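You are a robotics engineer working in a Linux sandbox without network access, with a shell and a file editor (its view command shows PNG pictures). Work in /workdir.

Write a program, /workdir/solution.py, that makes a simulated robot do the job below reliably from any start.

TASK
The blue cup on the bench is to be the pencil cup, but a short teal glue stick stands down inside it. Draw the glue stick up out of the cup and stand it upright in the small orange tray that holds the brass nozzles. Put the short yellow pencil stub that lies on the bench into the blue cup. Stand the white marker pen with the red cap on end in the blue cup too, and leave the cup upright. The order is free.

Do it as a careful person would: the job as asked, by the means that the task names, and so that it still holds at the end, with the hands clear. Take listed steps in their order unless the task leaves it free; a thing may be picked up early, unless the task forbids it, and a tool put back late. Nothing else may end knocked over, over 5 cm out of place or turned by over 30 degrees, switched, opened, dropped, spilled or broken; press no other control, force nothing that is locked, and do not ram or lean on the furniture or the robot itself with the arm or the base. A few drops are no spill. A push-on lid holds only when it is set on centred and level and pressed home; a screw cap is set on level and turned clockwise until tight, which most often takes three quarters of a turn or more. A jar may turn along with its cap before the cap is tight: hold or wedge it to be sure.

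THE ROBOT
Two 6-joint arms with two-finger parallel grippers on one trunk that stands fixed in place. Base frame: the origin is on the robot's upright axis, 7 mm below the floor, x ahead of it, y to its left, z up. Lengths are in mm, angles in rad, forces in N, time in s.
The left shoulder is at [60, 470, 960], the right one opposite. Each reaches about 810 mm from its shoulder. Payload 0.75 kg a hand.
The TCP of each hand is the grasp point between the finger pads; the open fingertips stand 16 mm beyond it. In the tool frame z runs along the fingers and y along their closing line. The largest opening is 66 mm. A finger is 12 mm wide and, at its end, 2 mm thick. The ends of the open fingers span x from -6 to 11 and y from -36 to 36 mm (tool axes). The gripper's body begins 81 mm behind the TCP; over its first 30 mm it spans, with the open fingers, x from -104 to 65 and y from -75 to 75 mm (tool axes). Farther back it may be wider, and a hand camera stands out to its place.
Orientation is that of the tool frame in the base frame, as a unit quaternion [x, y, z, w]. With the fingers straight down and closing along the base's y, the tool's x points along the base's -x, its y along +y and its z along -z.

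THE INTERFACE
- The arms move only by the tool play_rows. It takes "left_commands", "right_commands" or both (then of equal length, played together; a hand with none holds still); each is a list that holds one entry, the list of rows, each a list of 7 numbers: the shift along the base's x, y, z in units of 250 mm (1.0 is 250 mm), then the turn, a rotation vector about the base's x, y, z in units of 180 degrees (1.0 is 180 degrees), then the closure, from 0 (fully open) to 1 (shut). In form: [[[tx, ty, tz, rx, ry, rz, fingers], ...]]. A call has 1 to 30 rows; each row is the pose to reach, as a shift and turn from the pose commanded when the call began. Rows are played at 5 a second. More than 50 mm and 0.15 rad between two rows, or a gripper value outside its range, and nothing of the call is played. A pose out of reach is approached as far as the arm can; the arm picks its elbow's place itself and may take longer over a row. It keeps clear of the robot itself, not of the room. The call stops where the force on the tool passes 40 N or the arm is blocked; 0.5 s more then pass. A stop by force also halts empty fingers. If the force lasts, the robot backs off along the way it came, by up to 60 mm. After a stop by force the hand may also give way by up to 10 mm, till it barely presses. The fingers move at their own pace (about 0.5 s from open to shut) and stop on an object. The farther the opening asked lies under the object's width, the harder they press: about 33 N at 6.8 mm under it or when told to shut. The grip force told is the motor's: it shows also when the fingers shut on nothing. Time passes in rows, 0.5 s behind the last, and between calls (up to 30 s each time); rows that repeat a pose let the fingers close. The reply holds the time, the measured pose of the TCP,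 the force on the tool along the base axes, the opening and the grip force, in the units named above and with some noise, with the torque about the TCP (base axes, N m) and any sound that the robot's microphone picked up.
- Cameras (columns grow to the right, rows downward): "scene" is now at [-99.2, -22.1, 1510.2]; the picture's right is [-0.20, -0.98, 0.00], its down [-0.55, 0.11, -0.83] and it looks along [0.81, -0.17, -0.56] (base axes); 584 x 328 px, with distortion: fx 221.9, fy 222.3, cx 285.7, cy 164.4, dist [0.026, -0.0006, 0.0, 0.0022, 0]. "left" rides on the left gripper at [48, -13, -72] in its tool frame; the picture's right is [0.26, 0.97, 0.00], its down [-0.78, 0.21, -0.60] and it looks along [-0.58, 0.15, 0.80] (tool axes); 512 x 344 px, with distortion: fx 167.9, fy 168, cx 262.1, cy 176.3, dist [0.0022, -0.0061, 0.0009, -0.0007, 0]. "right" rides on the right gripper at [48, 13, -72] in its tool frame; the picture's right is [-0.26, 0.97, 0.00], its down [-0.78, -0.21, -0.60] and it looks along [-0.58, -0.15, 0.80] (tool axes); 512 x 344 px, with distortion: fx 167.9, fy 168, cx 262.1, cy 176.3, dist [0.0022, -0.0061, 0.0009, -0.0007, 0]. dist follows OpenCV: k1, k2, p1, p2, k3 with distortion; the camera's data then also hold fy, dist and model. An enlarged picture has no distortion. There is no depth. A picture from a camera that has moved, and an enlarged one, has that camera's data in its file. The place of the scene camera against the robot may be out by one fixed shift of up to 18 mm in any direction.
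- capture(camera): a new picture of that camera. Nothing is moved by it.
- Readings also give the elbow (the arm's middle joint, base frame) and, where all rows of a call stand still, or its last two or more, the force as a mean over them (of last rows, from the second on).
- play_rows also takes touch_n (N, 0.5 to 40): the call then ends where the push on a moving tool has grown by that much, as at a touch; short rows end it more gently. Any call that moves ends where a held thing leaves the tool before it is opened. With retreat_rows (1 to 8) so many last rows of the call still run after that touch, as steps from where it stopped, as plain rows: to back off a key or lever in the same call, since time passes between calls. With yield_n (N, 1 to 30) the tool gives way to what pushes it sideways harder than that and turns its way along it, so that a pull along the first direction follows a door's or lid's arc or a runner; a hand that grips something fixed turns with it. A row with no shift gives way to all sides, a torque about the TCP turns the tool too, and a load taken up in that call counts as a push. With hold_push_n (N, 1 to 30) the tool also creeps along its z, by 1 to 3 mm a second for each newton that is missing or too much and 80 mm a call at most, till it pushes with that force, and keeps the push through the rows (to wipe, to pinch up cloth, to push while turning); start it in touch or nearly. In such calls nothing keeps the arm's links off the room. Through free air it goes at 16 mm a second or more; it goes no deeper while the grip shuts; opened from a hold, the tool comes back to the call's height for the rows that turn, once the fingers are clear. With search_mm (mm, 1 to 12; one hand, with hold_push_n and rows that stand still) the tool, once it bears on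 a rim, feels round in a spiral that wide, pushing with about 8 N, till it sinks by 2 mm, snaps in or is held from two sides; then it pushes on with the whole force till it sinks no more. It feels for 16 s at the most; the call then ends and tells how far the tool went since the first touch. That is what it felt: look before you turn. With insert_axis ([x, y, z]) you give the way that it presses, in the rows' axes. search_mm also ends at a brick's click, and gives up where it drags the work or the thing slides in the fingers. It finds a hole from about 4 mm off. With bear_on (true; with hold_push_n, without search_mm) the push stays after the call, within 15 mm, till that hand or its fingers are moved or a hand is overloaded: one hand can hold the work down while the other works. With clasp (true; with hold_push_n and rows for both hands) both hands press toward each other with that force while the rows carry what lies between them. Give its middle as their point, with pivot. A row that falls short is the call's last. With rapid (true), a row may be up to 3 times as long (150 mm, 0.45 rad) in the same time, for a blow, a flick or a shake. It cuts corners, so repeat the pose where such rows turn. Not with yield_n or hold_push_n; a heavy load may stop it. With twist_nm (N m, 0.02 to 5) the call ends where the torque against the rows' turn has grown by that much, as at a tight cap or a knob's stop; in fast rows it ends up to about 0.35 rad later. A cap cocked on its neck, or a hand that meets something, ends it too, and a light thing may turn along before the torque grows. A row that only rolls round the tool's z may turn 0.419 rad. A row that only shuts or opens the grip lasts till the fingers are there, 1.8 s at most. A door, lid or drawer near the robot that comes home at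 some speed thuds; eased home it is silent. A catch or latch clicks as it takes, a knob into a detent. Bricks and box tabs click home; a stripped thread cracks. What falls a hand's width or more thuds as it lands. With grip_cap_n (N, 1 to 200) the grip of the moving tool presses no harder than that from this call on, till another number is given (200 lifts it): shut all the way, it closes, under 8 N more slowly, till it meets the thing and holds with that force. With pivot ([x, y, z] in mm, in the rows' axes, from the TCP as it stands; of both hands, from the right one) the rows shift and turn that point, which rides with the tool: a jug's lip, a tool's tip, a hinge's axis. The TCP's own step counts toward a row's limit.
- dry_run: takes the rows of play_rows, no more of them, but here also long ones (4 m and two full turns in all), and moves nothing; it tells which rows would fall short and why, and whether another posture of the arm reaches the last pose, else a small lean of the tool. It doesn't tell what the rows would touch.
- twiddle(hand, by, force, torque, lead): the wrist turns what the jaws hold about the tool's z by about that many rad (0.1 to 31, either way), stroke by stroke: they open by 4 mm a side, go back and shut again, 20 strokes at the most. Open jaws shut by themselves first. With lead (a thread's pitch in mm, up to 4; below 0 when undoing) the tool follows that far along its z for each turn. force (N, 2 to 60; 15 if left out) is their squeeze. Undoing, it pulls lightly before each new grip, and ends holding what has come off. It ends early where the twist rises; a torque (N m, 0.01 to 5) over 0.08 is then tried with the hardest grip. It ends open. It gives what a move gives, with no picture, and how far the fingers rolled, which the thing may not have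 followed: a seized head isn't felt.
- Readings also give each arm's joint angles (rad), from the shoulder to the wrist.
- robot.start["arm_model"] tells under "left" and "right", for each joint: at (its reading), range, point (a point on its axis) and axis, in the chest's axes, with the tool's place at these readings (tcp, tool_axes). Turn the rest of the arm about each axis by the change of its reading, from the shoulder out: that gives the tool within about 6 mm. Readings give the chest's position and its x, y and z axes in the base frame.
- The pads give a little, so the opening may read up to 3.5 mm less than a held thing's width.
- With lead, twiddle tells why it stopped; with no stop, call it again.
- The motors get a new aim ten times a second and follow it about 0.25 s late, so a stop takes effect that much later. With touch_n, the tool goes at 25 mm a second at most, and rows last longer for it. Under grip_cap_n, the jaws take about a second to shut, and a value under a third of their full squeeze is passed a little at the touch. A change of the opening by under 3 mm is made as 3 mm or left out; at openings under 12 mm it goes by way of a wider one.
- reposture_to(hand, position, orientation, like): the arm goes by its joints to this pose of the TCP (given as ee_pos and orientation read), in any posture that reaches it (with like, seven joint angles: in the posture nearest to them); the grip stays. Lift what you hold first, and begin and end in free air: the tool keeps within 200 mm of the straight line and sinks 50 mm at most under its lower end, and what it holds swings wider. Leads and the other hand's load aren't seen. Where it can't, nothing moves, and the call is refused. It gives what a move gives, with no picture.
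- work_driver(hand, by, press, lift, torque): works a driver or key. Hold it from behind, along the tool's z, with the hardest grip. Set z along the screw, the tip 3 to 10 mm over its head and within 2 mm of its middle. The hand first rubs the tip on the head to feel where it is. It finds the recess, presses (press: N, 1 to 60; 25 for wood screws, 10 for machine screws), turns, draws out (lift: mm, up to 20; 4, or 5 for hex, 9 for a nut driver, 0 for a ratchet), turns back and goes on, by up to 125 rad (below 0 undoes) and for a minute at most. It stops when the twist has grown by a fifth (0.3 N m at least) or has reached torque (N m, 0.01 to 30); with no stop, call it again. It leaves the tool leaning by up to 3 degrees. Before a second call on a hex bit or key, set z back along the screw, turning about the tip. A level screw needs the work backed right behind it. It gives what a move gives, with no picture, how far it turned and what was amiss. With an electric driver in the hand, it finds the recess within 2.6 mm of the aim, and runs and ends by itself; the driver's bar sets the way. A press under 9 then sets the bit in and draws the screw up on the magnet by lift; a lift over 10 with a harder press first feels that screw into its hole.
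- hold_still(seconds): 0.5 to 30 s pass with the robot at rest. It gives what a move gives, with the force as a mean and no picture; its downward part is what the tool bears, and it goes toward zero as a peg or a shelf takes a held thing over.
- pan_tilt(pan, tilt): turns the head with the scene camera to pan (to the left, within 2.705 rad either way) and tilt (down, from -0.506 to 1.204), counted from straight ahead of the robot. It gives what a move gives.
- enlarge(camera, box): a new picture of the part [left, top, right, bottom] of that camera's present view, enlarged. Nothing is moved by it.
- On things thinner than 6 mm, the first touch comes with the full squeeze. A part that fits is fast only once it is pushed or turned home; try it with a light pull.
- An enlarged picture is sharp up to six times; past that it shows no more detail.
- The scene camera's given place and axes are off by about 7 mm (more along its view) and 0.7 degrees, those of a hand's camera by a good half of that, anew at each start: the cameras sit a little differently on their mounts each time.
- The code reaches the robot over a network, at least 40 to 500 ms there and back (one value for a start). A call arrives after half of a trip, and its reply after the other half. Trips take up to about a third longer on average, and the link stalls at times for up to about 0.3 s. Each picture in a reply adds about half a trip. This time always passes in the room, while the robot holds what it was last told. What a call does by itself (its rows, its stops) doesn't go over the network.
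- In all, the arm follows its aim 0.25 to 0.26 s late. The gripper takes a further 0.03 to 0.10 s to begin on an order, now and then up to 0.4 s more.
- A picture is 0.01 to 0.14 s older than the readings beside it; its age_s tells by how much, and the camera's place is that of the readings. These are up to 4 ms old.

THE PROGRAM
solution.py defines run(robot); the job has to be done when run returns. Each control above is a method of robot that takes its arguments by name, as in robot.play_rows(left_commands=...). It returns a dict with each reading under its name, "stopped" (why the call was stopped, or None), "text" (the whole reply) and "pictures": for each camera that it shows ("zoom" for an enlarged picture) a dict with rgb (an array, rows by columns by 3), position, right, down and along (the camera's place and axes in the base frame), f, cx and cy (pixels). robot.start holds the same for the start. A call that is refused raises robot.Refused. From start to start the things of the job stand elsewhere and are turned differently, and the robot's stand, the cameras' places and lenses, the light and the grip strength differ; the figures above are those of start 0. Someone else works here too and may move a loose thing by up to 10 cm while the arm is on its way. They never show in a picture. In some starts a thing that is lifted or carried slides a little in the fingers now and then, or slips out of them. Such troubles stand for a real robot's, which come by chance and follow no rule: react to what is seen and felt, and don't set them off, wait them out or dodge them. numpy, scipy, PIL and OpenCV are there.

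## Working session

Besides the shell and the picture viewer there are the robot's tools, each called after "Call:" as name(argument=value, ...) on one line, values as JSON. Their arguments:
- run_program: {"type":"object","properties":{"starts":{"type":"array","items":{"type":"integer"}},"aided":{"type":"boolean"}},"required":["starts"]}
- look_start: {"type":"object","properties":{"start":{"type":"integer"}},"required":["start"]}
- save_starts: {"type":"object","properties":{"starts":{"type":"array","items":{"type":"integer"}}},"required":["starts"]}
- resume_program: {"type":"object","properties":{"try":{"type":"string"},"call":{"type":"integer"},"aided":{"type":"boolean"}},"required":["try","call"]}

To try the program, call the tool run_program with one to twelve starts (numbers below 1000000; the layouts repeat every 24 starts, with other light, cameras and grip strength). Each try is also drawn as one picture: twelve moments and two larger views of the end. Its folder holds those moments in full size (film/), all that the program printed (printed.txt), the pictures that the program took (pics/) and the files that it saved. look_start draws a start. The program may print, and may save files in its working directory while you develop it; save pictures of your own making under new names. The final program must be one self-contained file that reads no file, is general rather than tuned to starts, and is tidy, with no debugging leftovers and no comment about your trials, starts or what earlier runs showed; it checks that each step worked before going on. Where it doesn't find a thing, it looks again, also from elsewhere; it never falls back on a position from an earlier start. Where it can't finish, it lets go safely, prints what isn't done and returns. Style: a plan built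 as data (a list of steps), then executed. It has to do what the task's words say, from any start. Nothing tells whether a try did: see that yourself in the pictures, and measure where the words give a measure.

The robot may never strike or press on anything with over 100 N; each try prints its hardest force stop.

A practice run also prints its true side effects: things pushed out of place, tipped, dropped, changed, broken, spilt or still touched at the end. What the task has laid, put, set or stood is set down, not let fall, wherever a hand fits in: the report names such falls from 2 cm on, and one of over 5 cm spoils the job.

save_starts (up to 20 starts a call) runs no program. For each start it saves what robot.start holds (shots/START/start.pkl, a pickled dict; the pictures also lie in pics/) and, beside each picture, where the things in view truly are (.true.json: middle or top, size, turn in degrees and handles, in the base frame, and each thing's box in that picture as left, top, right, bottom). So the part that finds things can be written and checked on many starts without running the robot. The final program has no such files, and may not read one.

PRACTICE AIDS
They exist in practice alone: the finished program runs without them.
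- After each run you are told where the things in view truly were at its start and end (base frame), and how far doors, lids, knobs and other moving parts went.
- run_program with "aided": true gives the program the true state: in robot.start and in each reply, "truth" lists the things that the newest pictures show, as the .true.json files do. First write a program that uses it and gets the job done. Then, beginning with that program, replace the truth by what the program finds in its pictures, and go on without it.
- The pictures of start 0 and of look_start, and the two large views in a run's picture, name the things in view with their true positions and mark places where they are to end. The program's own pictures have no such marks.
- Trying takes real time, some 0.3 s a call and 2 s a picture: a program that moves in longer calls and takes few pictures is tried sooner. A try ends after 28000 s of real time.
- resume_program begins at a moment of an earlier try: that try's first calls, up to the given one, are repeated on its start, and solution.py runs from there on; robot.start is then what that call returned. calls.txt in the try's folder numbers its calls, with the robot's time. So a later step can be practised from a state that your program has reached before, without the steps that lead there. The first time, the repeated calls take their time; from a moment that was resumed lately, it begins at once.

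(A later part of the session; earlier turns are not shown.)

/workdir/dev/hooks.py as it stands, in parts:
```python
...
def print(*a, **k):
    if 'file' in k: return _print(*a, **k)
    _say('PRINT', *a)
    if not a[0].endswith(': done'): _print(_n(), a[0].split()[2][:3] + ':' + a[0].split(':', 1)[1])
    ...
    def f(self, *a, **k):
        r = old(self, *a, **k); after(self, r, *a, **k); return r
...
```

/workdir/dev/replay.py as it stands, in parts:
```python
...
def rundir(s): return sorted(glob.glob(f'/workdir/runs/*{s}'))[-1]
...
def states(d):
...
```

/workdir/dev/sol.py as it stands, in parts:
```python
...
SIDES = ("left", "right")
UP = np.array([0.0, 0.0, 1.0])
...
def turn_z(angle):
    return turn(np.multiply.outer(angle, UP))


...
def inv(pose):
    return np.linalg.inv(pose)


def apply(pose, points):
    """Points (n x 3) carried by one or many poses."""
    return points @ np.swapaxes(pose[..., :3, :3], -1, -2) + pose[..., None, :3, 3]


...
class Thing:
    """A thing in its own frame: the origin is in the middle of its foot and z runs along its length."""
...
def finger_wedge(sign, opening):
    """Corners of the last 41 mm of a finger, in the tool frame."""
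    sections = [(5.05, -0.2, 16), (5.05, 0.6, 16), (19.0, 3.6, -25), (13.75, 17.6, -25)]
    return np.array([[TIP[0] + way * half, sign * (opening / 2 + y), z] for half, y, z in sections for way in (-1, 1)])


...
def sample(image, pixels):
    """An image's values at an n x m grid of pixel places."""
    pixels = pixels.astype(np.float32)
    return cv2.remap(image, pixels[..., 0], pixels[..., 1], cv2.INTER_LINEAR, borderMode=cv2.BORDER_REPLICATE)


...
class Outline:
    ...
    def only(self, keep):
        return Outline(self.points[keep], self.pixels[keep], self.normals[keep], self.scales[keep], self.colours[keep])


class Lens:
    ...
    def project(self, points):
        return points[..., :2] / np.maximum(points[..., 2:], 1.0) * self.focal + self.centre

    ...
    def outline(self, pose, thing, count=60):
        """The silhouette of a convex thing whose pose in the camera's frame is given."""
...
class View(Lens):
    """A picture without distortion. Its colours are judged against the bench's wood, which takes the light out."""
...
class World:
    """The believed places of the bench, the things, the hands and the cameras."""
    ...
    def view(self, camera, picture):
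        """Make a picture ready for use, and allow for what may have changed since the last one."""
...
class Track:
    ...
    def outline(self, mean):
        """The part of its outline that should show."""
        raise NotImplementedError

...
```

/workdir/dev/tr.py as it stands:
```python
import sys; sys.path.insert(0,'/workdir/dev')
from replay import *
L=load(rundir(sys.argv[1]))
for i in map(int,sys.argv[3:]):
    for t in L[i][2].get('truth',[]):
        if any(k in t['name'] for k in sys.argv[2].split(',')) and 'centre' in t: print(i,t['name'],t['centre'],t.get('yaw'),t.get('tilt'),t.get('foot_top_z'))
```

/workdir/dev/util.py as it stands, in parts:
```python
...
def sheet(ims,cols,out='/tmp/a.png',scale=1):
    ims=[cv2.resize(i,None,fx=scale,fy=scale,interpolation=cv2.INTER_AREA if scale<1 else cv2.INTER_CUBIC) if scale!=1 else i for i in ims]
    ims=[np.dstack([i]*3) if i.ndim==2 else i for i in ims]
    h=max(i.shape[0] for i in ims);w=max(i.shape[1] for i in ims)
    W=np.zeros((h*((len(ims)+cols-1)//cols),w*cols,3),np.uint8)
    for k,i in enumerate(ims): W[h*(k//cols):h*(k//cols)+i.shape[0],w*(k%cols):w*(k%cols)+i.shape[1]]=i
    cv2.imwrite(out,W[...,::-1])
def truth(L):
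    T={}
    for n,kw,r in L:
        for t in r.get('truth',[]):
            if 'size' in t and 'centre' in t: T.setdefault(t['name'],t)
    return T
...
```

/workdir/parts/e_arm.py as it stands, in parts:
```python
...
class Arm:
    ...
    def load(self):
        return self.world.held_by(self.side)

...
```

```bash
cd /workdir; cat > dev/d.sh <<'E'
#!/bin/bash
# d.sh RUNSUFFIX from to
d=$(ls -d /workdir/runs/*$1 | tail -1)
awk -v a=$2 -v b=$3 '{n=substr($1,2)+0; if(n>=a&&n<=b) print}' $d/dbg.txt | sed 's/  */ /g' | cut -c1-${4:-130}
E
chmod +x dev/d.sh; dev/d.sh 012_start0 20 27; echo; dev/d.sh 012_start1 41 49; echo; dev/d.sh 012_start6 130 137; cat > dev/ov.py <<'E'
import sys,glob,cv2; sys.path.insert(0,'/workdir/dev')
from util import sheet
fs=[]
for a in sys.argv[1:]:
    if 'start' in a: d=sorted(glob.glob(f'/workdir/runs/*{a}'))[-1]
    else: fs+=[f for f in sorted(glob.glob(d+'/ov/*.jpg')) if int(a.split('-')[0])<=int(f.split('/')[-1].split('_')[0])<=int(a.split('-')[-1])]
n=len(fs); sheet([cv2.resize(cv2.imread(f)[...,::-1],(1100,670),interpolation=cv2.INTER_AREA) for f in fs],1 if n==1 else 2 if n<=4 else 3,scale=1 if n==1 else .65 if n<=4 else .5); print(n)
E
python3 dev/ov.py 012_start0 25-27 012_start1 49 012_start6 136-137
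```

```text
[21] travel left [ 501.1 69.1 1014.6] [0.58, 0.42, 1.41, 0.81, 0.71, -1.21]
[22] obs left strain 5 cup 0.58/0.91 mar 0.73/0.57 glu 0.67/0.00 bench 872.9
[23] obs scene strain 0 cup 1.00/0.90 glu 0.48/0.86 mar 0.83/0.96 pen 1.00/0.93 bench 872.8
[24] obs left strain 8 cup 0.63/0.92 glu 0.70/0.52 mar 0.70/0.64 bench 873.3
[25] line left [ 498.3 66.7 1008.2] miss [0.6 0.2 0.1]
[26] obs scene strain 0 cup 0.92/0.89 glu 0.55/0.64 mar 0.87/0.96 pen 1.00/0.92 bench 873.2
[27] obs left strain 0 cup 0.70/0.90 glu 0.55/0.00 mar 0.78/0.00 bench 873.1
[27] PRINT stand the glue stick in the tray: the glue stick is not where it was

[41] obs scene strain 0 tra 0.25/1.00 cup 0.75/0.98 pen 0.67/1.00 bench 867.2
[42] obs left strain 0 glu 0.62/0.95 bench 867.2
[43] line left [521.2 205.3 977.1] miss [0.5 0. 6.7]
[44] line left [521.9 205.5 977.2] miss [1.2 0.3 6.8]
[45] line left [522.9 205.3 977. ] miss [2.3 0.1 6.6]
[46] line left [522.5 205. 976.9] miss [ 1.9 -0.3 6.5]
[47] line left [522.2 204.7 976.9] miss [ 1.6 -0.6 6.5]
[48] obs scene strain 0 tra 0.13/1.00 cup 0.65/0.97 pen 0.67/1.00 bench 867.3
[49] obs left strain 1 glu 0.62/1.00 bench 867.3
[49] PRINT stand the glue stick in the tray: the tray is not where it was

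[130] line right [ 543.5 -114.9 892.7] miss [-1. -0.4 -0.3]
[131] line right [ 544.1 -114.8 893. ] miss [-1.8 -0.2 5.6]
[132] grip right 0 -> 19.0
[133] line right [ 545.4 -115.6 906.8] miss [-0.1 -1.2 -7.9]
[135] travel right [ 526.1 25.6 1083.5] [1.03, 0.72, 0.95, -1.39, 0.86, 1.59]
[136] obs scene strain 0 tra 0.90/1.00 glu 0.78/0.96 bench 871.4
[137] obs right strain 1 mar 0.45/0.70 bench 871.4
[137] PRINT stand the marker pen in the cup: the cup is not where it was
5
```

View /tmp/a.png

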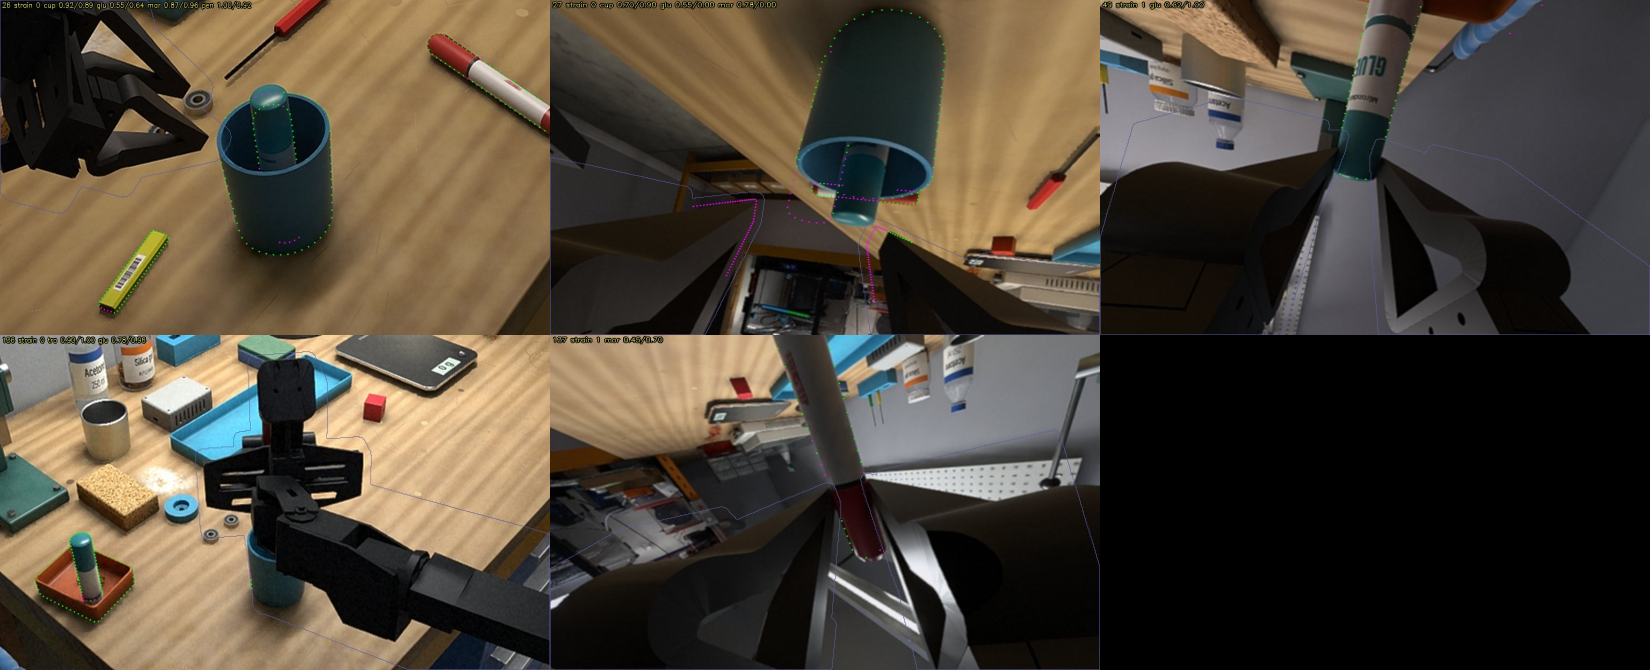

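```bash
cd /workdir; grep GRASP runs/012_*/dbg.txt | cut -d/ -f2- | sed 's/.dbg.txt//' | awk '!s[$1 $3]++' FS='[: ]' | head -0; for s in 0 1 2 3 5 6 7 8; do echo $s $(grep GRASP runs/012_start$s/dbg.txt | awk '!s[$3]++{print $3,$5,$6,$7,$9";"}'); done; dev/d.sh 012_start1 38 40; dev/d.sh 012_start0 128 144;echo; dev/d.sh 012_start5 66 83; echo; dev/d.sh 012_start0 308 319; cat > /tmp/v.py <<'E'
import sys; sys.path.insert(0,'/workdir/dev')
from replay import *
L=load(rundir('012_start1')); print(L[44][2]['text'][:900])
E
python3 /tmp/v.py;  python3 dev/ov.py 012_start1 48 012_start0 136-141 012_start5 74-78
```

```text
0 glue left 0.5 46.6 40; pencil left 35.8 35.0 25; marker right 8.0 40.0 -35;
1 glue left 1.6 46.6 25; marker right 13.2 40.0 -10;
2 glue left 0.6 46.6 45; pencil left 2.2 35.0 -35; marker right 0.7 40.0 25;
3 glue left 0.8 46.6 45; pencil right 0.9 35.0 -35; marker right 1.1 40.0 30;
5 glue left 0.7 46.6 40; pencil left 5.4 35.0 -30; marker right 19.6 40.0 -10;
6 glue left 0.7 46.6 35; pencil left 9.7 35.0 30; marker right 4.1 40.0 10;
7 glue left 0.1 46.6 50; pencil left 2.2 35.0 30; marker left 3.8 40.0 -30;
8 glue left 0.5 46.6 45; pencil right 1.8 35.0 -35; marker right 3.9 40.0 -25;
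[38] obs scene strain 0 tra 0.38/1.00 cup 0.93/0.96 pen 0.67/1.00 bench 867.2
[39] obs left strain 2 glu 0.62/0.97 bench 867.2
[40] line left [519.3 205.5 991.1] miss [-1. 0.7 -1. ]
[128] adopt pencil stub True strain 0 pen 1.00/0.93 [476. 109.1 877.4] tilt 90
[128] GRASP pencil stub left 35.4 35.0 slant 20
[129] grip left 35.0 -> 35.1
[131] travel left [411.1 150.8 996.5] [0.78, 0.19, 1.6, -0.11, 1.04, 0.3]
[132] obs left strain 3 tra 0.82/1.00 cup 0.32/1.00 pen 1.00/0.93 bench 875.2
[133] obs scene strain 0 cup 0.42/1.00 pen 1.00/0.93 glu 0.12/0.00 bench 875.2
[134] obs left strain 0 tra 0.23/1.00 cup 0.20/1.00 pen 1.00/0.92 bench 875.3
[135] line left [412.6 148.1 951.6] miss [0.3 0.5 1.8]
[136] obs scene strain 0 cup 0.42/1.00 pen 1.00/0.93 glu 0.12/0.00 bench 875.3
[137] obs left strain 0 cup 0.15/1.00 pen 1.00/0.90 bench 875.4
[138] line left [423. 141. 916.9] miss [ 0.5 -0.4 -0.2]
[139] obs scene strain 0 cup 0.42/1.00 pen 0.12/1.00 glu 0.12/0.00 bench 875.4
[140] obs left strain 0 cup 0.15/1.00 pen 1.00/0.90 bench 875.5
[141] line left [425.8 139.2 907.6] miss [ 0.6 -0.2 -0.1]
[142] line left [428.2 136.8 897.4] miss [-0.2 -0.6 -0. ]
[143] line left [429.1 136.3 892.3] miss [-0.5 -0.4 0.6]
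[144] grip left 0 -> 0.0
[144] PRINT put the pencil stub into the cup: the fingers didn't close on the pencil stub

[66] obs left strain 1 tra 0.45/0.74 pen 0.30/1.00 bench 859.4
[67] line left [ 431.3 154.7 1042. ] miss [ 50.6 71.2 116. ]
[68] obs scene strain 0 tra 0.68/1.00 glu 0.43/0.62 pen 1.00/1.00 bench 859.4
[69] obs left strain 1 tra 0.50/1.00 pen 0.17/0.70 bench 859.5
[71] line left [ 430.8 159.3 1041.4] miss [ 46.9 58.5 145.6]
[72] obs scene strain 0 tra 0.68/1.00 glu 0.43/0.65 pen 1.00/1.00 bench 859.5
[73] obs left strain 0 tra 0.50/1.00 pen 0.10/0.67 bench 859.6
[75] line left [ 430.5 160.3 1036.8] miss [ 45.5 54.5 149.5]
[77] line left [ 431.9 162.7 1042.4] miss [ 46.9 56.9 155.2]
[79] line left [ 432.8 165.9 1049. ] miss [ 47.8 60.1 161.8]
[81] line left [ 429.7 163.9 1044.4] miss [ 44.7 58. 157.2]
[83] line left [ 430.9 166.3 1051.4] miss [ 45.9 60.4 164.2]
[83] PRINT put the pencil stub into the cup: the left hand doesn't get to its place

[308] line right [ 591.9 -176. 892.1] miss [2.2 0.9 3.4]
[309] grip right 0 -> 15.3
[310] line right [ 592.5 -174.6 912.2] miss [ 1. 0.9 -4.1]
[312] travel right [ 541.4 19. 1114. ] [0.91, 0.81, 0.46, -0.48, 1.09, 0.55]
[313] obs scene strain 3 tra 0.78/1.00 cup 1.00/0.92 glu 0.55/0.70 mar 0.30/0.94 pen 0.55/0.94 bench 875.7
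[314] obs right strain 0 mar 0.62/0.81 bench 875.7
[315] line right [ 537.8 22.4 1098.1] miss [ 0.7 1.8 17.2]
[316] line right [ 537.6 22. 1098. ] miss [ 0.5 1.4 17.1]
[317] line right [ 538.5 20.7 1098.3] miss [ 1.4 0.1 17.4]
[318] line right [ 537.9 21.2 1099.4] miss [ 0.8 0.6 18.5]
[319] line right [ 536.7 22.6 1097.8] miss [-0.4 2. 16.9]
[319] PRINT stand the marker pen in the cup: the right hand doesn't get to its place
t: 47.3
left_ee_pos: [518.0, 204.6, 980.2]
left_orientation: [-0.318, 0.772, 0.242, 0.495]
left_force: [-13.2, 14.7, 8.6]
left_torque: [0.23, -0.12, 0.02]
left_grip_width: 23.3
left_grip_force: 21.1
left_joint angles: [0.876, 0.702, 0.0, 1.18, -1.141, 1.581, 1.85]
left_elbow: [212.8, 286.0, 1151.2]
right_ee_pos: [275.6, -447.9, 1130.7]
right_orientation: [-0.047, 0.998, 0.002, 0.037]
right_force: [8.4, 3.0, 8.7]
right_torque: [-0.15, 0.42, -0.05]
right_grip_width: 65.9
right_grip_force: 0.0
right_joint angles: [0.101, -0.489, 0.0, 1.799, 0.0, 1.756, 0.005]
right_elbow: [-28.1, -478.9, 1253.0]
left joints allow a turn about the tool's z of: [4.887, -1.047]
chest position: [-0.3, 0.0, 959.9]
chest axes: [[1.0, 0.0, 0.0002], [0.0, 1.0, 0.0], [-0.0002, 0.0, 1.0]]
head pan, tilt: [0.258, 0.7]
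5
```

View /tmp/a.png

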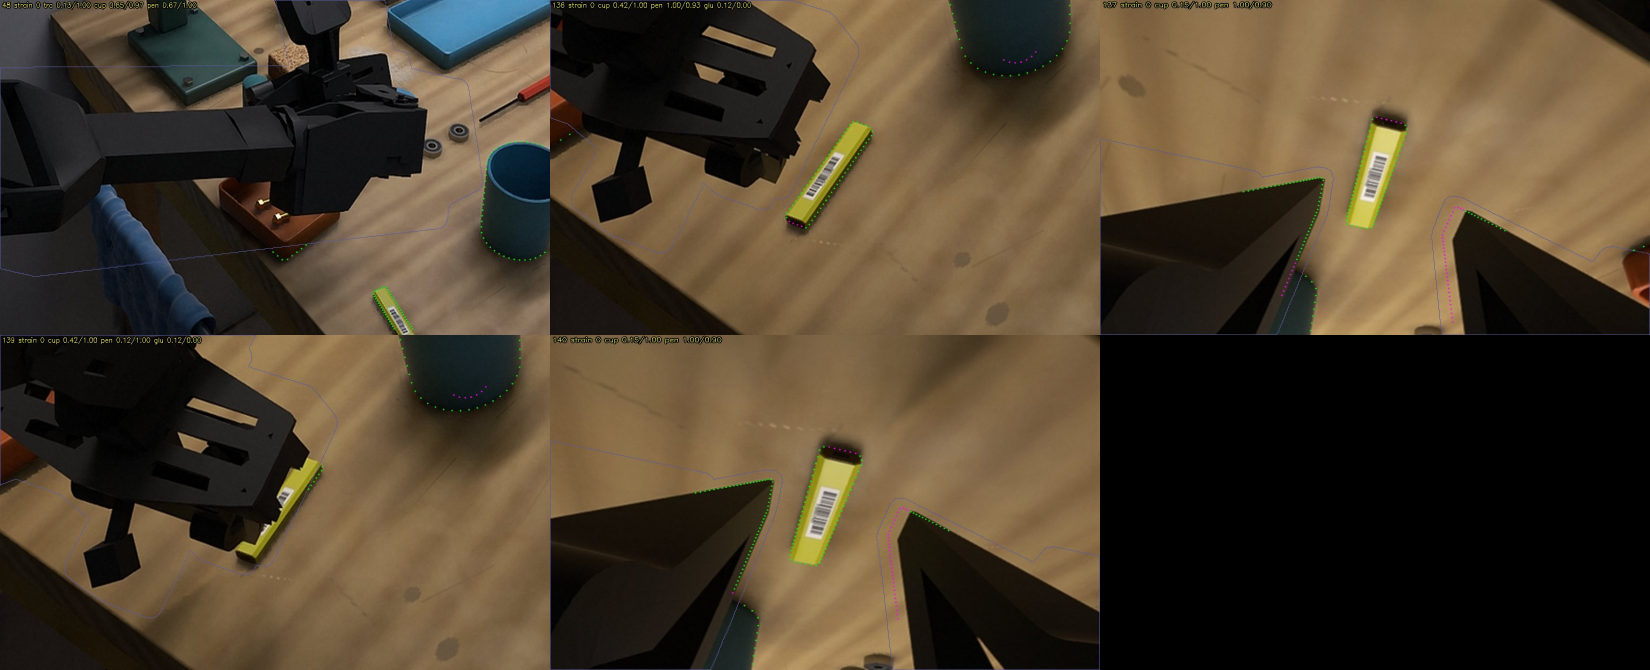

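```bash
cd /workdir; python3 dev/tr.py 012_start1 glue,screw 30 38 39 42 48 49;  dev/d.sh 012_start1 19 38; dev/d.sh 012_start5 58 65; cat > /tmp/v.py <<'E'
import sys; sys.path.insert(0,'/workdir/dev')
from replay import *
from sol import *
np.set_printoptions(precision=2,suppress=True,linewidth=200)
L=load(rundir('012_start5'))
for i in (61,62,63,67): print(i,L[i][0],L[i][2].get('left_joint angles'),[l for l in L[i][2]['text'].split('\n') if ':' not in l[:25]][:3])
for s in (0,1,2,3,5,6,7,8):
    d=rundir(f'012_start{s}'); S=states(d); b=S[max(S)]['belief']
    for side in SIDES: print(s,side,b['mean'][b['slots'][side,'mount']][:3],b['mean'][b['slots'][side,'joints']]*1000,b['mean'][b['slots'][side,'root']])
E
python3 /tmp/v.py
```

```text
30 glue stick [525.0, -45.0, 915.0] -131.0 0 [867.0, 964.0]
30 screw tray [496.0, 184.0, 870.0] -123.0 0 [858.0, 883.0]
38 glue stick [525.0, 215.0, 959.0] -7.0 1 [910.0, 1008.0]
38 screw tray [496.0, 184.0, 870.0] -123.0 0 [858.0, 883.0]
39 glue stick [525.0, 215.0, 959.0] -7.0 1 [910.0, 1008.0]
39 screw tray [496.0, 184.0, 870.0] -123.0 0 [858.0, 883.0]
42 glue stick [525.0, 216.0, 945.0] -6.0 1 [896.0, 993.0]
42 screw tray [496.0, 184.0, 870.0] -123.0 0 [858.0, 883.0]
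48 glue stick [528.0, 216.0, 931.0] -6.0 1 [883.0, 980.0]
48 screw tray [496.0, 184.0, 870.0] -123.0 0 [858.0, 883.0]
49 glue stick [528.0, 216.0, 931.0] -6.0 1 [883.0, 980.0]
49 screw tray [496.0, 184.0, 870.0] -123.0 0 [858.0, 883.0]
[19] obs scene strain 0 tra 0.28/1.00 cup 0.90/0.98 glu 0.60/0.83 mar 0.93/0.95 pen 0.33/1.00 bench 874.2
[19] GRASP glue stick left 1.6 46.6 slant 25
[20] grip left 46.6 -> 47.0
[22] travel left [519.3 29.7 999.1] [0.56, 0.56, 1.35, 1.3, 0.72, -1.6]
[23] obs left strain 14 cup 0.47/0.96 glu 0.40/0.92 mar 0.58/0.54 bench 870.0
[24] obs scene strain 0 tra 0.28/1.00 cup 0.90/0.98 glu 0.60/0.83 mar 0.93/0.98 pen 0.33/1.00 bench 870.1
[25] obs left strain 3 cup 0.52/1.00 glu 0.38/0.91 mar 0.77/0.61 bench 866.9
[26] line left [514.7 24. 986.9] miss [-0.5 0.8 0.3]
[27] obs scene strain 0 tra 0.27/1.00 cup 0.85/0.98 glu 0.58/0.86 mar 0.90/0.94 pen 0.33/1.00 bench 866.9
[28] obs left strain 0 cup 0.62/0.97 glu 0.40/0.88 mar 0.55/0.00 bench 867.3
[29] line left [523. -6.5 971.8] miss [ 0.3 0.3 -0.5]
[30] obs scene strain 0 tra 0.27/1.00 cup 0.72/0.98 glu 0.45/0.93 mar 0.90/0.93 pen 0.33/1.00 bench 867.3
[31] obs left strain 0 cup 0.53/1.00 glu 0.38/0.91 mar 0.45/0.00 bench 867.2
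[32] line left [523.4 -16.9 967.6] miss [-1.2 -0.9 -0.3]
[33] line left [527.8 -29.4 962.1] miss [-0. -0.1 0.4]
[34] grip left 0 -> 23.3
[35] line left [ 529. -30.6 1060.7] miss [-0. -0.7 -2.2]
[37] travel left [ 519.9 204.5 1006. ] [0.88, 0.66, 1.12, -1.13, 1.62, 1.78]
[38] obs scene strain 0 tra 0.38/1.00 cup 0.93/0.96 pen 0.67/1.00 bench 867.2
[58] obs scene strain 0 tra 0.92/1.00 glu 1.00/0.83 pen 1.00/1.00 bench 859.7
[59] obs scene strain 0 tra 0.12/1.00 cup 1.00/1.00 mar 1.00/0.93 bench 859.7
[60] obs scene strain 0 tra 0.68/1.00 glu 0.43/0.73 pen 1.00/1.00 bench 859.7
[60] GRASP pencil stub left 5.4 35.0 slant -30
[61] grip left 35.0 -> 35.4
[63] travel left [ 417.3 137.4 1036.9] [1.01, 1.05, 0.2, -0.43, 2.27, -0.9]
[64] obs left strain 3 tra 0.90/0.94 cup 0.23/0.93 glu 0.62/0.95 pen 0.27/1.00 bench 859.2
[65] obs scene strain 0 tra 0.68/1.00 glu 0.40/0.67 pen 1.00/1.00 bench 859.2
61 play_rows [0.105, -0.473, 0.0, 1.784, 0.002, 1.768, -0.017] ["left joints allow a turn about the tool's z of: [2.967, -2.967]", 'hardest press of base, trunk or arm so far: 41 N']
62 play_rows [0.834, 0.77, 0.0, 0.463, -0.353, 2.192, -0.763] ["left joints allow a turn about the tool's z of: [2.269, -3.665]", 'hardest press of base, trunk or arm so far: 41 N']
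63 play_rows [0.871, 0.808, 0.0, 0.443, -0.365, 2.192, -0.791] ['left hand out of reach, approached as far as the arm can: row 2 (row 2: joint 5 at its end (1 is at the shoulder); short by 21.0 mm and 0.052 rad)', "left joints allow a turn about the tool's z of: [2.269, -3.84]", 'hardest press of base, trunk or arm so far: 41 N']
67 play_rows [0.824, 0.796, 0.0, 0.445, -0.363, 2.192, -0.78] ['left hand out of reach, approached as far as the arm can: row 1 (row 1: joint 5 at its end (1 is at the shoulder); short by 12.0 mm and 0.017 rad)', "left joints allow a turn about the tool's z of: [2.269, -3.665]", 'hardest press of base, trunk or arm so far: 41 N']
0 left [ 1.32  0.8  -4.4 ] [ -2.09  -9.58  -7.58  13.01 -13.66 -19.91] [ 2.98 -2.11 -3.54]
0 right [2.74 0.49 9.02] [  4.38  -1.28   1.67 -10.54 -37.22  32.67] [-1.97  2.18  3.29]
1 left [ 3.11  8.86 -7.04] [ -5.94   2.44   2.84  11.37 -19.8   40.05] [ 0.48 -0.48  0.11]
1 right [ 2.34  0.74 -4.08] [ -1.08  -5.23  -4.91  46.38 -17.46   4.21] [0.84 0.42 1.15]
2 left [-2.42 -0.71  4.66] [ 11.97  -1.99   0.12 -33.28 -11.3  -35.32] [1.58 1.6  0.52]
2 right [ 1.44 -4.22 -5.52] [-13.6   -1.88  -3.18  34.37   5.72 -24.05] [ 1.1 -1.3  0.3]
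3 left [-0.52  2.13  4.43] [  5.29  -1.69  -2.69  22.12 -31.11 -57.23] [0.72 0.6  2.4 ]
3 right [-1.51 -0.7  -6.52] [  24.88    2.31   -4.03 -102.24    4.27  -32.17] [-1.51 -0.61 -0.72]
5 left [-0.94 -0.65  5.86] [  7.78   9.66  -8.71 -11.02 -15.87 -53.35] [2.26 1.14 0.31]
5 right [-1.83 -0.28  6.27] [  4.33   2.14   1.77 -23.99 -27.15  45.16] [-0.86 -0.31  0.33]
6 left [ 3.27 -0.3   0.48] [ 2.87 -3.96  3.82  6.6   8.13 14.91] [2.81 1.08 0.95]
6 right [ 1.95  0.46 11.01] [  6.09  -1.32  -0.19 -31.01  15.91 -36.47] [-0.87 -0.68 -0.58]
7 left [-1.22  1.74 -1.52] [ -2.34   4.6   -1.56 -15.32 -13.53   0.4 ] [0.17 0.59 2.16]
7 right [0. 0. 0.] [0. 0. 0. 0. 0. 0.] [0. 0. 0.]
8 left [ 1.05  0.21 -1.34] [ 10.43  -1.53   3.67 -15.68 -28.78  34.6 ] [-1.58  1.2   1.7 ]
8 right [-4.47 -1.12 -3.44] [  0.61  -0.25  -3.05   0.38   5.99 -21.71] [ 2.12 -1.66 -1.49]
```

```bash
cd /workdir; cat > dev/notes.py <<'E'
import sys,re,pickle,glob; sys.path.insert(0,'/workdir/dev')
import numpy as np
for d in sorted(glob.glob(f'/workdir/runs/{sys.argv[1]}*')):
    L=pickle.load(open(d+'/log.pkl','rb')); seen=set()
    for i,(n,kw,r) in enumerate(L):
        for l in r.get('text','').split('\n') if n=='play_rows' else []:
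            if re.match(r'(t:|left_|right_|chest|head pan|(left|right) joints allow)',l): continue
            k=l if 'hardest' in l else re.sub(r'[\d.]+','',l)[:40]
            if k not in seen: seen.add(k); print(d.split('/')[-1],i,l[:130])
E
python3 dev/notes.py 012; dev/d.sh 012_start5 0 5;  dev/d.sh 012_start5 36 58 | grep -v obs
```

```text
012_start0 166 stops so far: 1, the hardest at 40 N
012_start0 166 stopped in row 1 (left hand): the force on the tool passed its limit at 40 N (the readings are from after the stop); the commanded
012_start0 328 right hand out of reach, approached as far as the arm can: row 1 (row 1: the arm is stretched; short by 30.0 mm and 0.035 rad)
012_start5 39 the left wrist leant on something, up to 43 N
012_start5 39 hardest press of base, trunk or arm so far: 41 N
012_start5 39 stops so far: 1
012_start5 39 stopped in row 6 (left hand): the arm was blocked (hand on something outside); the commanded pose is now the measured one
012_start5 63 left hand out of reach, approached as far as the arm can: row 2 (row 2: joint 5 at its end (1 is at the shoulder); short by 21.0 m
012_start5 218 the left upper arm leant on something, up to 19 N
[1] travel left [ 277.5 447.8 1131.3] [0.1, -0.49, 1.8, 0.0, 1.75, 0.0]
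[2] travel right [ 276.8 -448.3 1131.2] [0.1, -0.49, 1.8, 0.0, 1.75, 0.0]
[4] adopt cup True strain 3 cup 1.00/0.93 [564.2 20.8 854.8] tilt 0
[36] travel left [ 423.6 279.8 1003.4] [0.15, 0.42, 1.42, 0.76, 1.8, -2.08]
[39] STOP stopped in row 6 (left hand): the arm was blocked (hand on something outside); the commanded pose is now the measured on
[40] line left [427.6 278.9 992. ] miss [ 4.9 -0.3 8.2]
[41] line left [424.2 278.9 987.2] miss [ 1.5 -0.3 3.3]
[44] line left [423.2 281.1 963.8] miss [0.7 0.6 2.6]
[47] line left [424.1 281.4 956.4] miss [1.3 0.6 1.4]
[48] line left [424.6 282.5 955.6] miss [1.8 1.7 0.5]
[49] line left [424.3 282.4 955.3] miss [1.5 1.5 0.3]
[50] line left [422.9 282.1 954.4] miss [ 0.1 1.2 -0.6]
[51] line left [425.1 281.4 951.5] miss [2.3 0.6 4.4]
[52] grip left 32.6 -> 32.3
[53] grip left 48.6 -> 48.4
[54] line left [416.3 296.4 966.3] miss [1.6 0.1 1. ]
[55] line left [ 406.9 314.9 1048. ] miss [1.5 0.7 0.2]
[56] travel left [ 285.6 447.9 1132.3] [0.1, -0.49, 1.8, 0.0, 1.75, 0.0]
```

View /workdir/runs/012_start5/film.png

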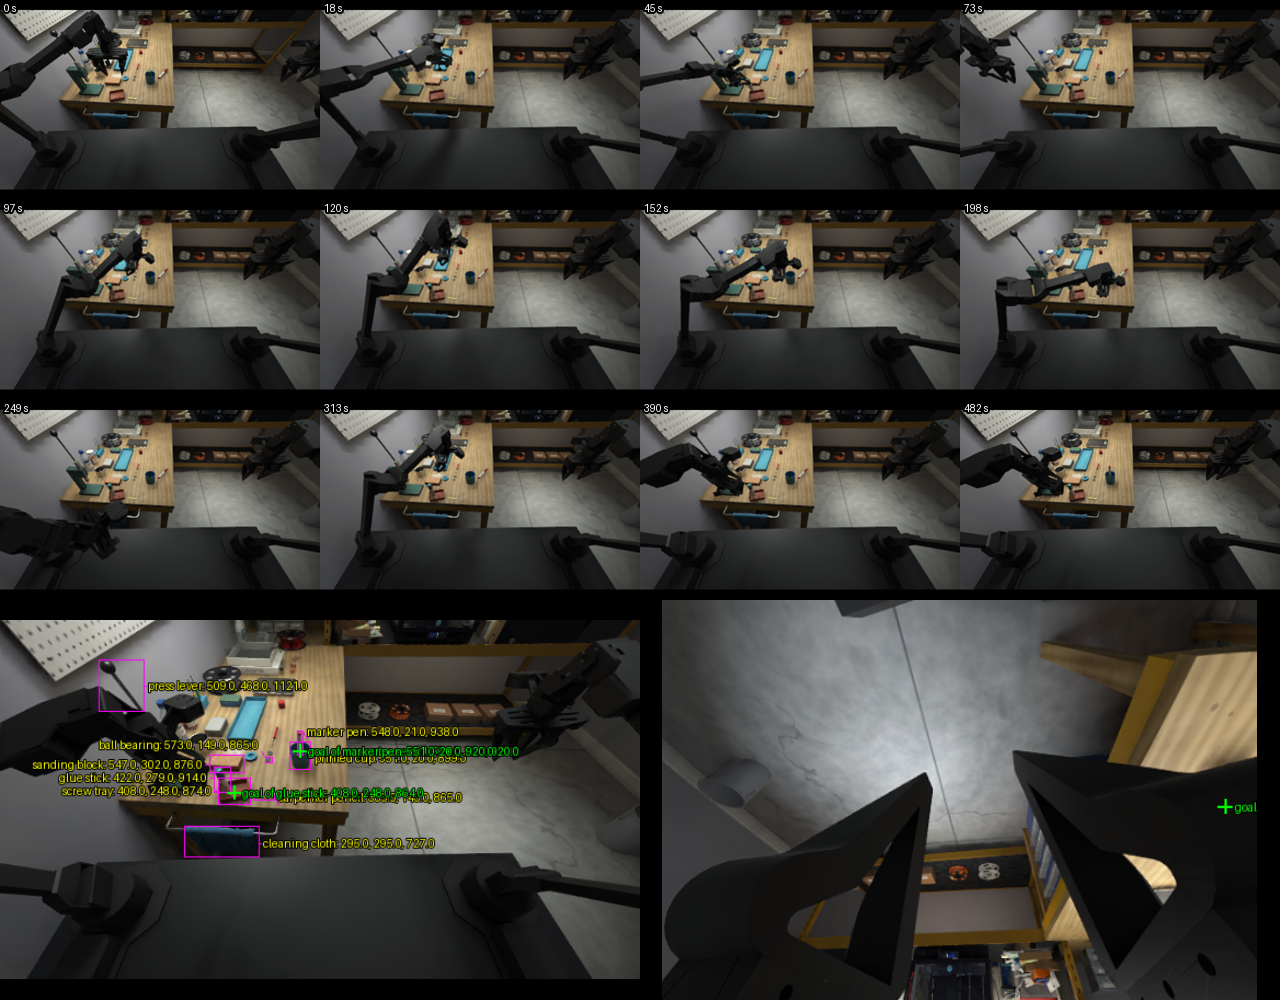

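```bash
cd /workdir; cat > /tmp/v.py <<'E'
import sys,json; sys.path.insert(0,'/workdir/dev')
from replay import *
from sol import *
np.set_printoptions(precision=0,suppress=True,linewidth=200)
ims=[]
allT={}
for d in sorted(glob.glob('runs/00[67]_*'),key=lambda d:int(d.split('start')[1])):
    L=load(d); T=truth(L); s=int(d.split('start')[1])-24
    if 'press ram' not in T: print(s,'no ram'); continue
    R=turn_z(-np.radians(T['printed cup']['yaw'])); o=np.array(T['press ram']['centre']); o[2]=T['printed cup']['foot_top_z'][0]
    f=lambda p:R@(np.array(p)-o)
    print(s,T['printed cup']['yaw'],o[:2],*[f(T[k]['centre'])[:2] for k in('screw tray','printed cup','carpenter pencil')],'shoulder',f([60,470,960])[:2])
    for k,t in T.items(): allT.setdefault(k,(f(t['centre']),t['size'],t['yaw']-T['printed cup']['yaw']))
    if s in(0,5,13,20):
        p=[r['pictures']['scene'] for n,kw,r in L if n=='capture'][0]; v=View('scene',p); c=v.project(apply(inv(v.told_pose),(o+130*UP)[None]))[0].astype(int)
        ims.append(v.rgb[max(c[1]-75,0):c[1]+75,max(c[0]-60,0):c[0]+90])
for k,t in allT.items(): print(k,*t)
sheet(ims,4,scale=3)
E
python3 /tmp/v.py
```

```text
0 no ram
1 no ram
2 no ram
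3 no ram
4 no ram
5 no ram
6 no ram
7 no ram
8 no ram
9 no ram
10 no ram
11 no ram
12 no ram
13 no ram
14 no ram
15 no ram
16 no ram
17 no ram
18 no ram
19 no ram
20 no ram
21 no ram
22 no ram
23 no ramTraceback (most recent call last):
  File "/tmp/v.py", line 18, in <module>
    sheet(ims,4,scale=3)
    ~~~~~^^^^^^^^^^^^^^^
  File "/workdir/dev/util.py", line 10, in sheet
    h=max(i.shape[0] for i in ims);w=max(i.shape[1] for i in ims)
ValueError: max() iterable argument is empty
```

View /tmp/a.png

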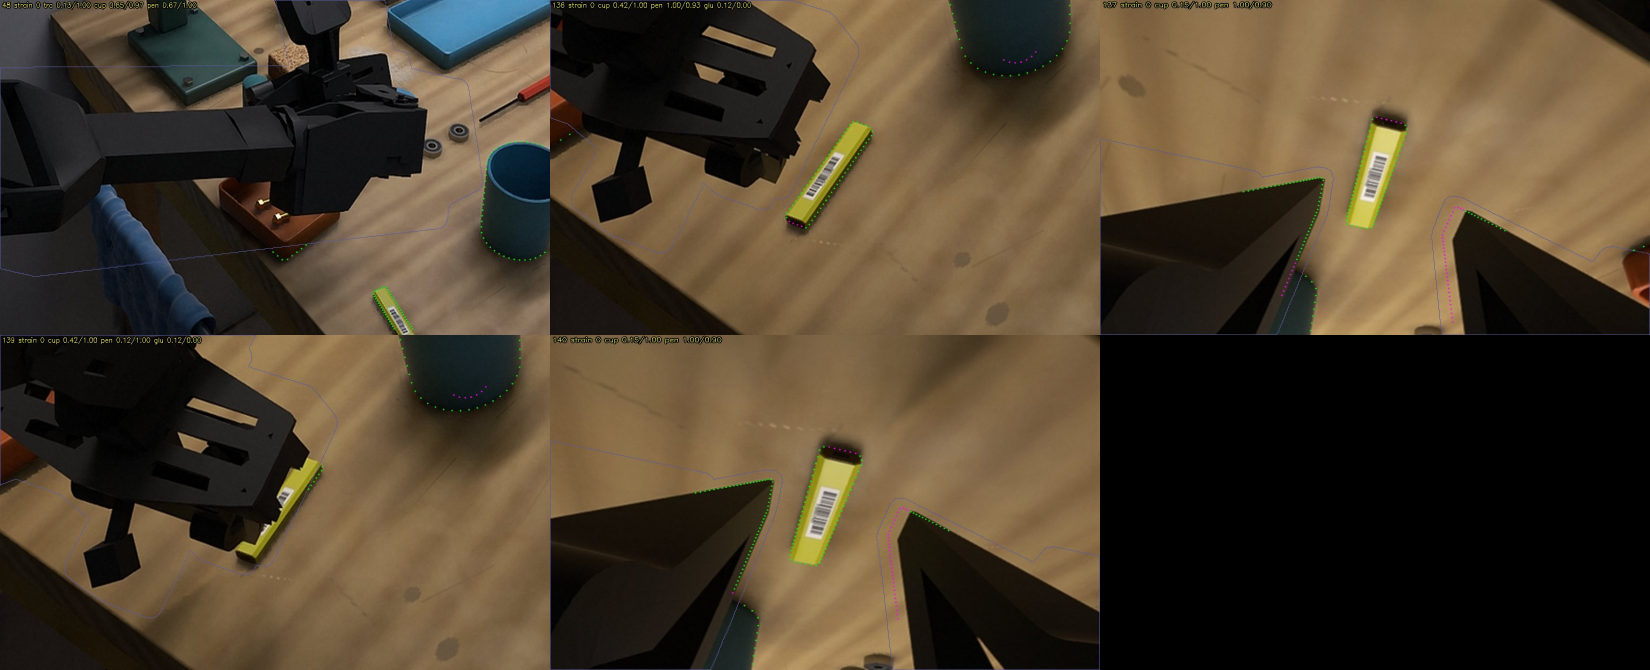

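```bash
cd /workdir; cat > /tmp/w.py <<'E'
import sys,json; sys.path.insert(0,'/workdir/dev')
from replay import *
L=pickle.load(open(rundir('012_start5')+'/log.pkl','rb')); seen=set()
for n,kw,r in L:
    for t in r.get('truth',[]):
        if t['name'] not in seen:
            seen.add(t['name'])
            if 'press' in t['name'] or 'bench' in t['name']: print(t)
print(seen)
E
python3 /tmp/w.py; sed -i "s/if 'size' in t and 'centre' in t: T.setdefault/if ('size' in t or 'press' in t['name']) and 'centre' in t: T.setdefault/" dev/util.py; sed -i "s/t\['size'\],t\['yaw'\]-/t.get('size'),t.get('yaw',0)-/" /tmp/v.py; python3 /tmp/v.py
```

```text
{'name': 'press ram', 'centre': [468.0, 429.0, 1024.0], 'moves': 'slides', 'axis': [0.0, 0.0, -1.0], 'now': -0.0, 'shut_open': [0.0, 62.0]}
{'name': 'press lever', 'centre': [509.0, 468.0, 1121.0], 'handles': [[513.0, 479.0, 1198.0]], 'moves': 'turns', 'axis': [1.0, -0.09, 0.0], 'pivot': [499.0, 455.0, 1023.0], 'now': -0.0, 'shut_open': [0.0, 110.0]}
{'test cube', 'brass nozzle', 'glue stick', 'press ram', 'press lever', 'sanding block', 'marker pen', 'cleaning cloth', 'lid', 'ball bearing', 'printed wheel', 'printed cup', 'hex driver', 'steel cup', 'printed housing', 'parts tray', 'screw tray', 'carpenter pencil'}
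0 no ram
1 -131.0 [694. 337.] [245. -49.] [399. 123.] [409. -37.] shoulder [ 316. -566.]
2 no ram
3 no ram
4 no ram
5 -95.0 [468. 429.] [186. -44.] [400. 118.] [292. -58.] shoulder [  -5. -410.]
6 -129.0 [709. 408.] [217. -44.] [401. 116.] [401. -30.] shoulder [ 360. -543.]
7 no ram
8 -128.0 [657. 378.] [274. -49.] [400. 118.] [484. 120.] shoulder [ 295. -527.]
9 no ram
10 no ram
11 no ram
12 no ram
13 -94.0 [465. 414.] [313. -61.] [401. 117.] [420.  46.] shoulder [ -28. -408.]
14 -130.0 [693. 428.] [258. -40.] [400. 120.] [492. -77.] shoulder [ 375. -512.]
15 no ram
16 no ram
17 no ram
18 no ram
19 no ram
20 no ram
21 -132.0 [686. 351.] [178. -36.] [400. 118.] [404.  37.] shoulder [ 330. -545.]
22 no ram
23 -129.0 [675. 428.] [276. -10.] [400. 122.] [493.  89.] shoulder [ 354. -504.]
glue stick [399. 123.  57.] [25.0, 24.0, 97.0] 0.0
carpenter pencil [409. -37.   3.] [13.0, 63.0, 7.0] 78.0
printed cup [399. 123.  38.] [76.0, 74.0, 75.0] 0.0
marker pen [435. 314.   9.] [135.0, 20.0, 18.0] 248.0
screw tray [245. -49.  12.] [100.0, 80.0, 25.0] 8.0
ball bearing [269. 133.   3.] [22.0, 22.0, 7.0] 0.0
press ram [  0.   0. 163.] None 131.0
brass nozzle [234. -59.   8.] [9.0, 9.0, 17.0] -2.0
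press lever [-42.  37. 260.] None 95.0
sanding block [121.  90.  15.] [110.0, 62.0, 30.0] 0.0
printed wheel [201. 139.   6.] [48.0, 48.0, 12.0] 0.0
steel cup [  0. 171.  30.] [72.0, 70.0, 60.0] 0.0
lid [-118.  231.  164.] [32.0, 32.0, 16.0] 90.0
```

View /tmp/a.png

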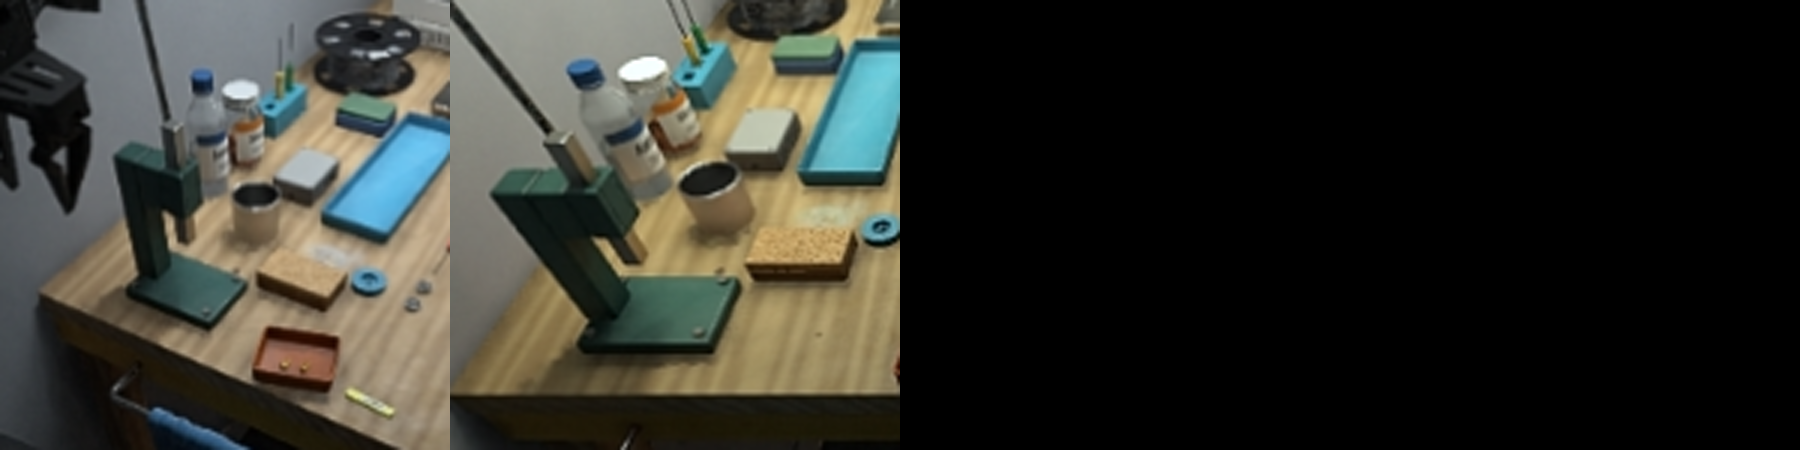

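```bash
cd /workdir; cat > /tmp/v.py <<'E'
import sys,json; sys.path.insert(0,'/workdir/dev')
from replay import *
from sol import *
np.set_printoptions(precision=1,suppress=True,linewidth=200)
slides=np.array(list(product(np.arange(-7,7.1,.5),np.arange(-7,7.1,.5),np.arange(-16,16.1,1))))
def score(w,side,pic,opening):
    v=View(side,pic); g=cv2.GaussianBlur(v.rgb.astype(np.float32).mean(axis=2),(0,0),.7); s=0
    for sign in(-1,1):
        line=v.outline(inv(w.mounts[side]),Thing('f',finger_wedge(sign,opening),((16,'black'),)),120); line=line.only(line.points[:,2]>-12)
        px=v.project(apply(inv(w.mounts[side]),line.points)[:,None]-slides)
        a,b=(sample(g,px+k*line.normals[:,None]) for k in(-1,1)); s=s+np.sqrt(np.abs(b-a)).mean(axis=0)
    return s
for s in (0,1,2,3,5,6,7,8):
    d=rundir(f'012_start{s}'); L=load(d); S=states(d); b=S[max(S)]['belief']; w=World(L[0][2])
    for side in SIDES:
        sc=[score(w,side,L[0][2]['pictures'][side],L[0][2][side+'_grip_width'])]
        sc+=[score(w,side,r['pictures'][side],S[i]['openings'][side]) for i,(n,kw,r) in enumerate(L) if n=='capture' and kw['camera']==side][:20]
        sc=sc[:2]+sc[2:][-1:]
        print(s,side[0],b['mean'][b['slots'][side,'mount']][:3],'|',*[f'{slides[x.argmax()]} {x.max():.0f}' for x in sc])
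np.set_printoptions(precision=2)
for d in sorted(glob.glob('runs/00[67]_*'),key=lambda d:int(d.split('start')[1]))[::3]:
    L=load(d); T=truth(L); c=T['printed cup']; R=turn_z(np.radians(c['yaw'])); o=np.array(c['centre'])-R@[400,118,25]
    w=World(L[0][2]); v=w.view('scene',[r['pictures']['scene'] for n,kw,r in L if n=='capture'][0])
    pts=np.array([o+R@[20,0,0],o+R@[-50,0,90],np.array(c['centre'])-10*UP])
    px=v.project(apply(inv(v.told_pose),pts)); r=np.log((sample(cv2.GaussianBlur(v.rgb.astype(np.float32),(0,0),1.5),px[None])[0]+5)/(v.wood+5))
    print(d[-2:],px[0].round(),*[np.array([a[1],a[0]-a[1],a[2]-a[1]]) for a in r])
print(w.chains['left'].hand,w.chains['left'].range)
E
python3 /tmp/v.py
```

```text
0 l [ 1.3  0.8 -4.4] | [ 0.5 -1.   2. ] 11 [ 0.5 -1.   2. ] 8 [ 0.5 -1.5  4. ] 13
0 r [2.7 0.5 9. ] | [2.5 0.5 8. ] 11 [2.5 0.5 9. ] 13
1 l [ 3.1  8.9 -7. ] | [ 4. -1.  3.] 11 [  1.    2.5 -15. ] 10
1 r [ 2.3  0.7 -4.1] | [ 2.5  1.  -5. ] 15 [ 2.5  1.  -5. ] 17
2 l [-2.4 -0.7  4.7] | [-1.  1. -1.] 12 [-2.5 -0.5  4. ] 15 [-2.5 -0.5  5. ] 12
2 r [ 1.4 -4.2 -5.5] | [ 1.5 -4.  -7. ] 13 [ 1.5 -4.  -6. ] 12
3 l [-0.5  2.1  4.4] | [ 0.5  4.  -1. ] 8 [-0.5  2.5  4. ] 10
3 r [-1.5 -0.7 -6.5] | [-2.  -0.5 -8. ] 13 [-2.  -0.5 -8. ] 12 [-2. -1. -6.] 13
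5 l [-0.9 -0.7  5.9] | [ 0.  -0.5  5. ] 13 [-0.5  0.   4. ] 10 [ 0.  -0.5  5. ] 13
5 r [-1.8 -0.3  6.3] | [-2.  0.  5.] 16 [-2.  0.  6.] 14
6 l [ 3.3 -0.3  0.5] | [  7.    3.5 -12. ] 11 [3. 0. 0.] 13 [ 3.5  0.5 -1. ] 7
6 r [ 2.   0.5 11. ] | [ 2.   0.5 10. ] 12 [ 2.  1. 10.] 14
7 l [-1.2  1.7 -1.5] | [-1.  2. -2.] 12 [-1.   2.5 -3. ] 15 [-1.   2.5 -3. ] 13
7 r [0. 0. 0.] | [ 1.5 -2.   5. ] 11
8 l [ 1.1  0.2 -1.3] | [ 1.  0. -2.] 11 [ 1.  0. -1.] 14
8 r [-4.5 -1.1 -3.4] | [-4.  -1.5 -4. ] 14 [-4. -1. -4.] 14 [-4.  -1.5 -3. ] 12
24 [159. 113.] [-0.34 -0.56  0.19] [-1.47 -0.34  0.13] [-0.86 -0.58  0.25]
27 [168.  83.] [-0.25 -0.01 -0.02] [-1.11 -0.49  0.02] [-1.15 -0.52  0.21]
30 [229. 180.] [-0.37 -0.43  0.14] [-1.05 -0.16  0.03] [-1.05 -0.6   0.27]
33 [197. 125.] [-0.35 -0.5   0.25] [-0.97 -0.39  0.17] [-0.84 -0.45  0.41]
36 [237. 103.] [-0.32 -0.47  0.17] [-1.41 -0.28  0.05] [-1.15 -0.55  0.31]
39 [221. 121.] [-0.28 -0.5   0.22] [-1.25 -0.3   0.14] [-1.15 -0.53  0.31]
42 [237. 113.] [-0.38 -0.37  0.12] [-0.73 -0.04 -0.02] [-1.02 -0.55  0.29]
45 [210.  93.] [-0.29 -0.52  0.1 ] [-1.22 -0.22  0.02] [-1.07 -0.65  0.23]
199.8116613213553 [[-3.05  3.05]
 [-1.82  1.22]
 [ 0.03  3.11]
 [-3.05  3.05]
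 [-1.83  2.2 ]
 [-3.05  3.05]]
```

```bash
cd /workdir; cat > /tmp/w.py <<'E'
import sys,json; sys.path.insert(0,'/workdir/dev')
from replay import *
ims=[]
for s in (1,2,3,6,0,5):
    L=pickle.load(open(rundir(f'012_start{s}')+'/log.pkl','rb')); ims.append(cv2.imdecode(np.frombuffer(L[0][2]['pictures']['left']['rgb'],np.uint8),1))
sheet(ims,3,scale=1.1)
E
python3 /tmp/w.py
```

```text
(no output)
```

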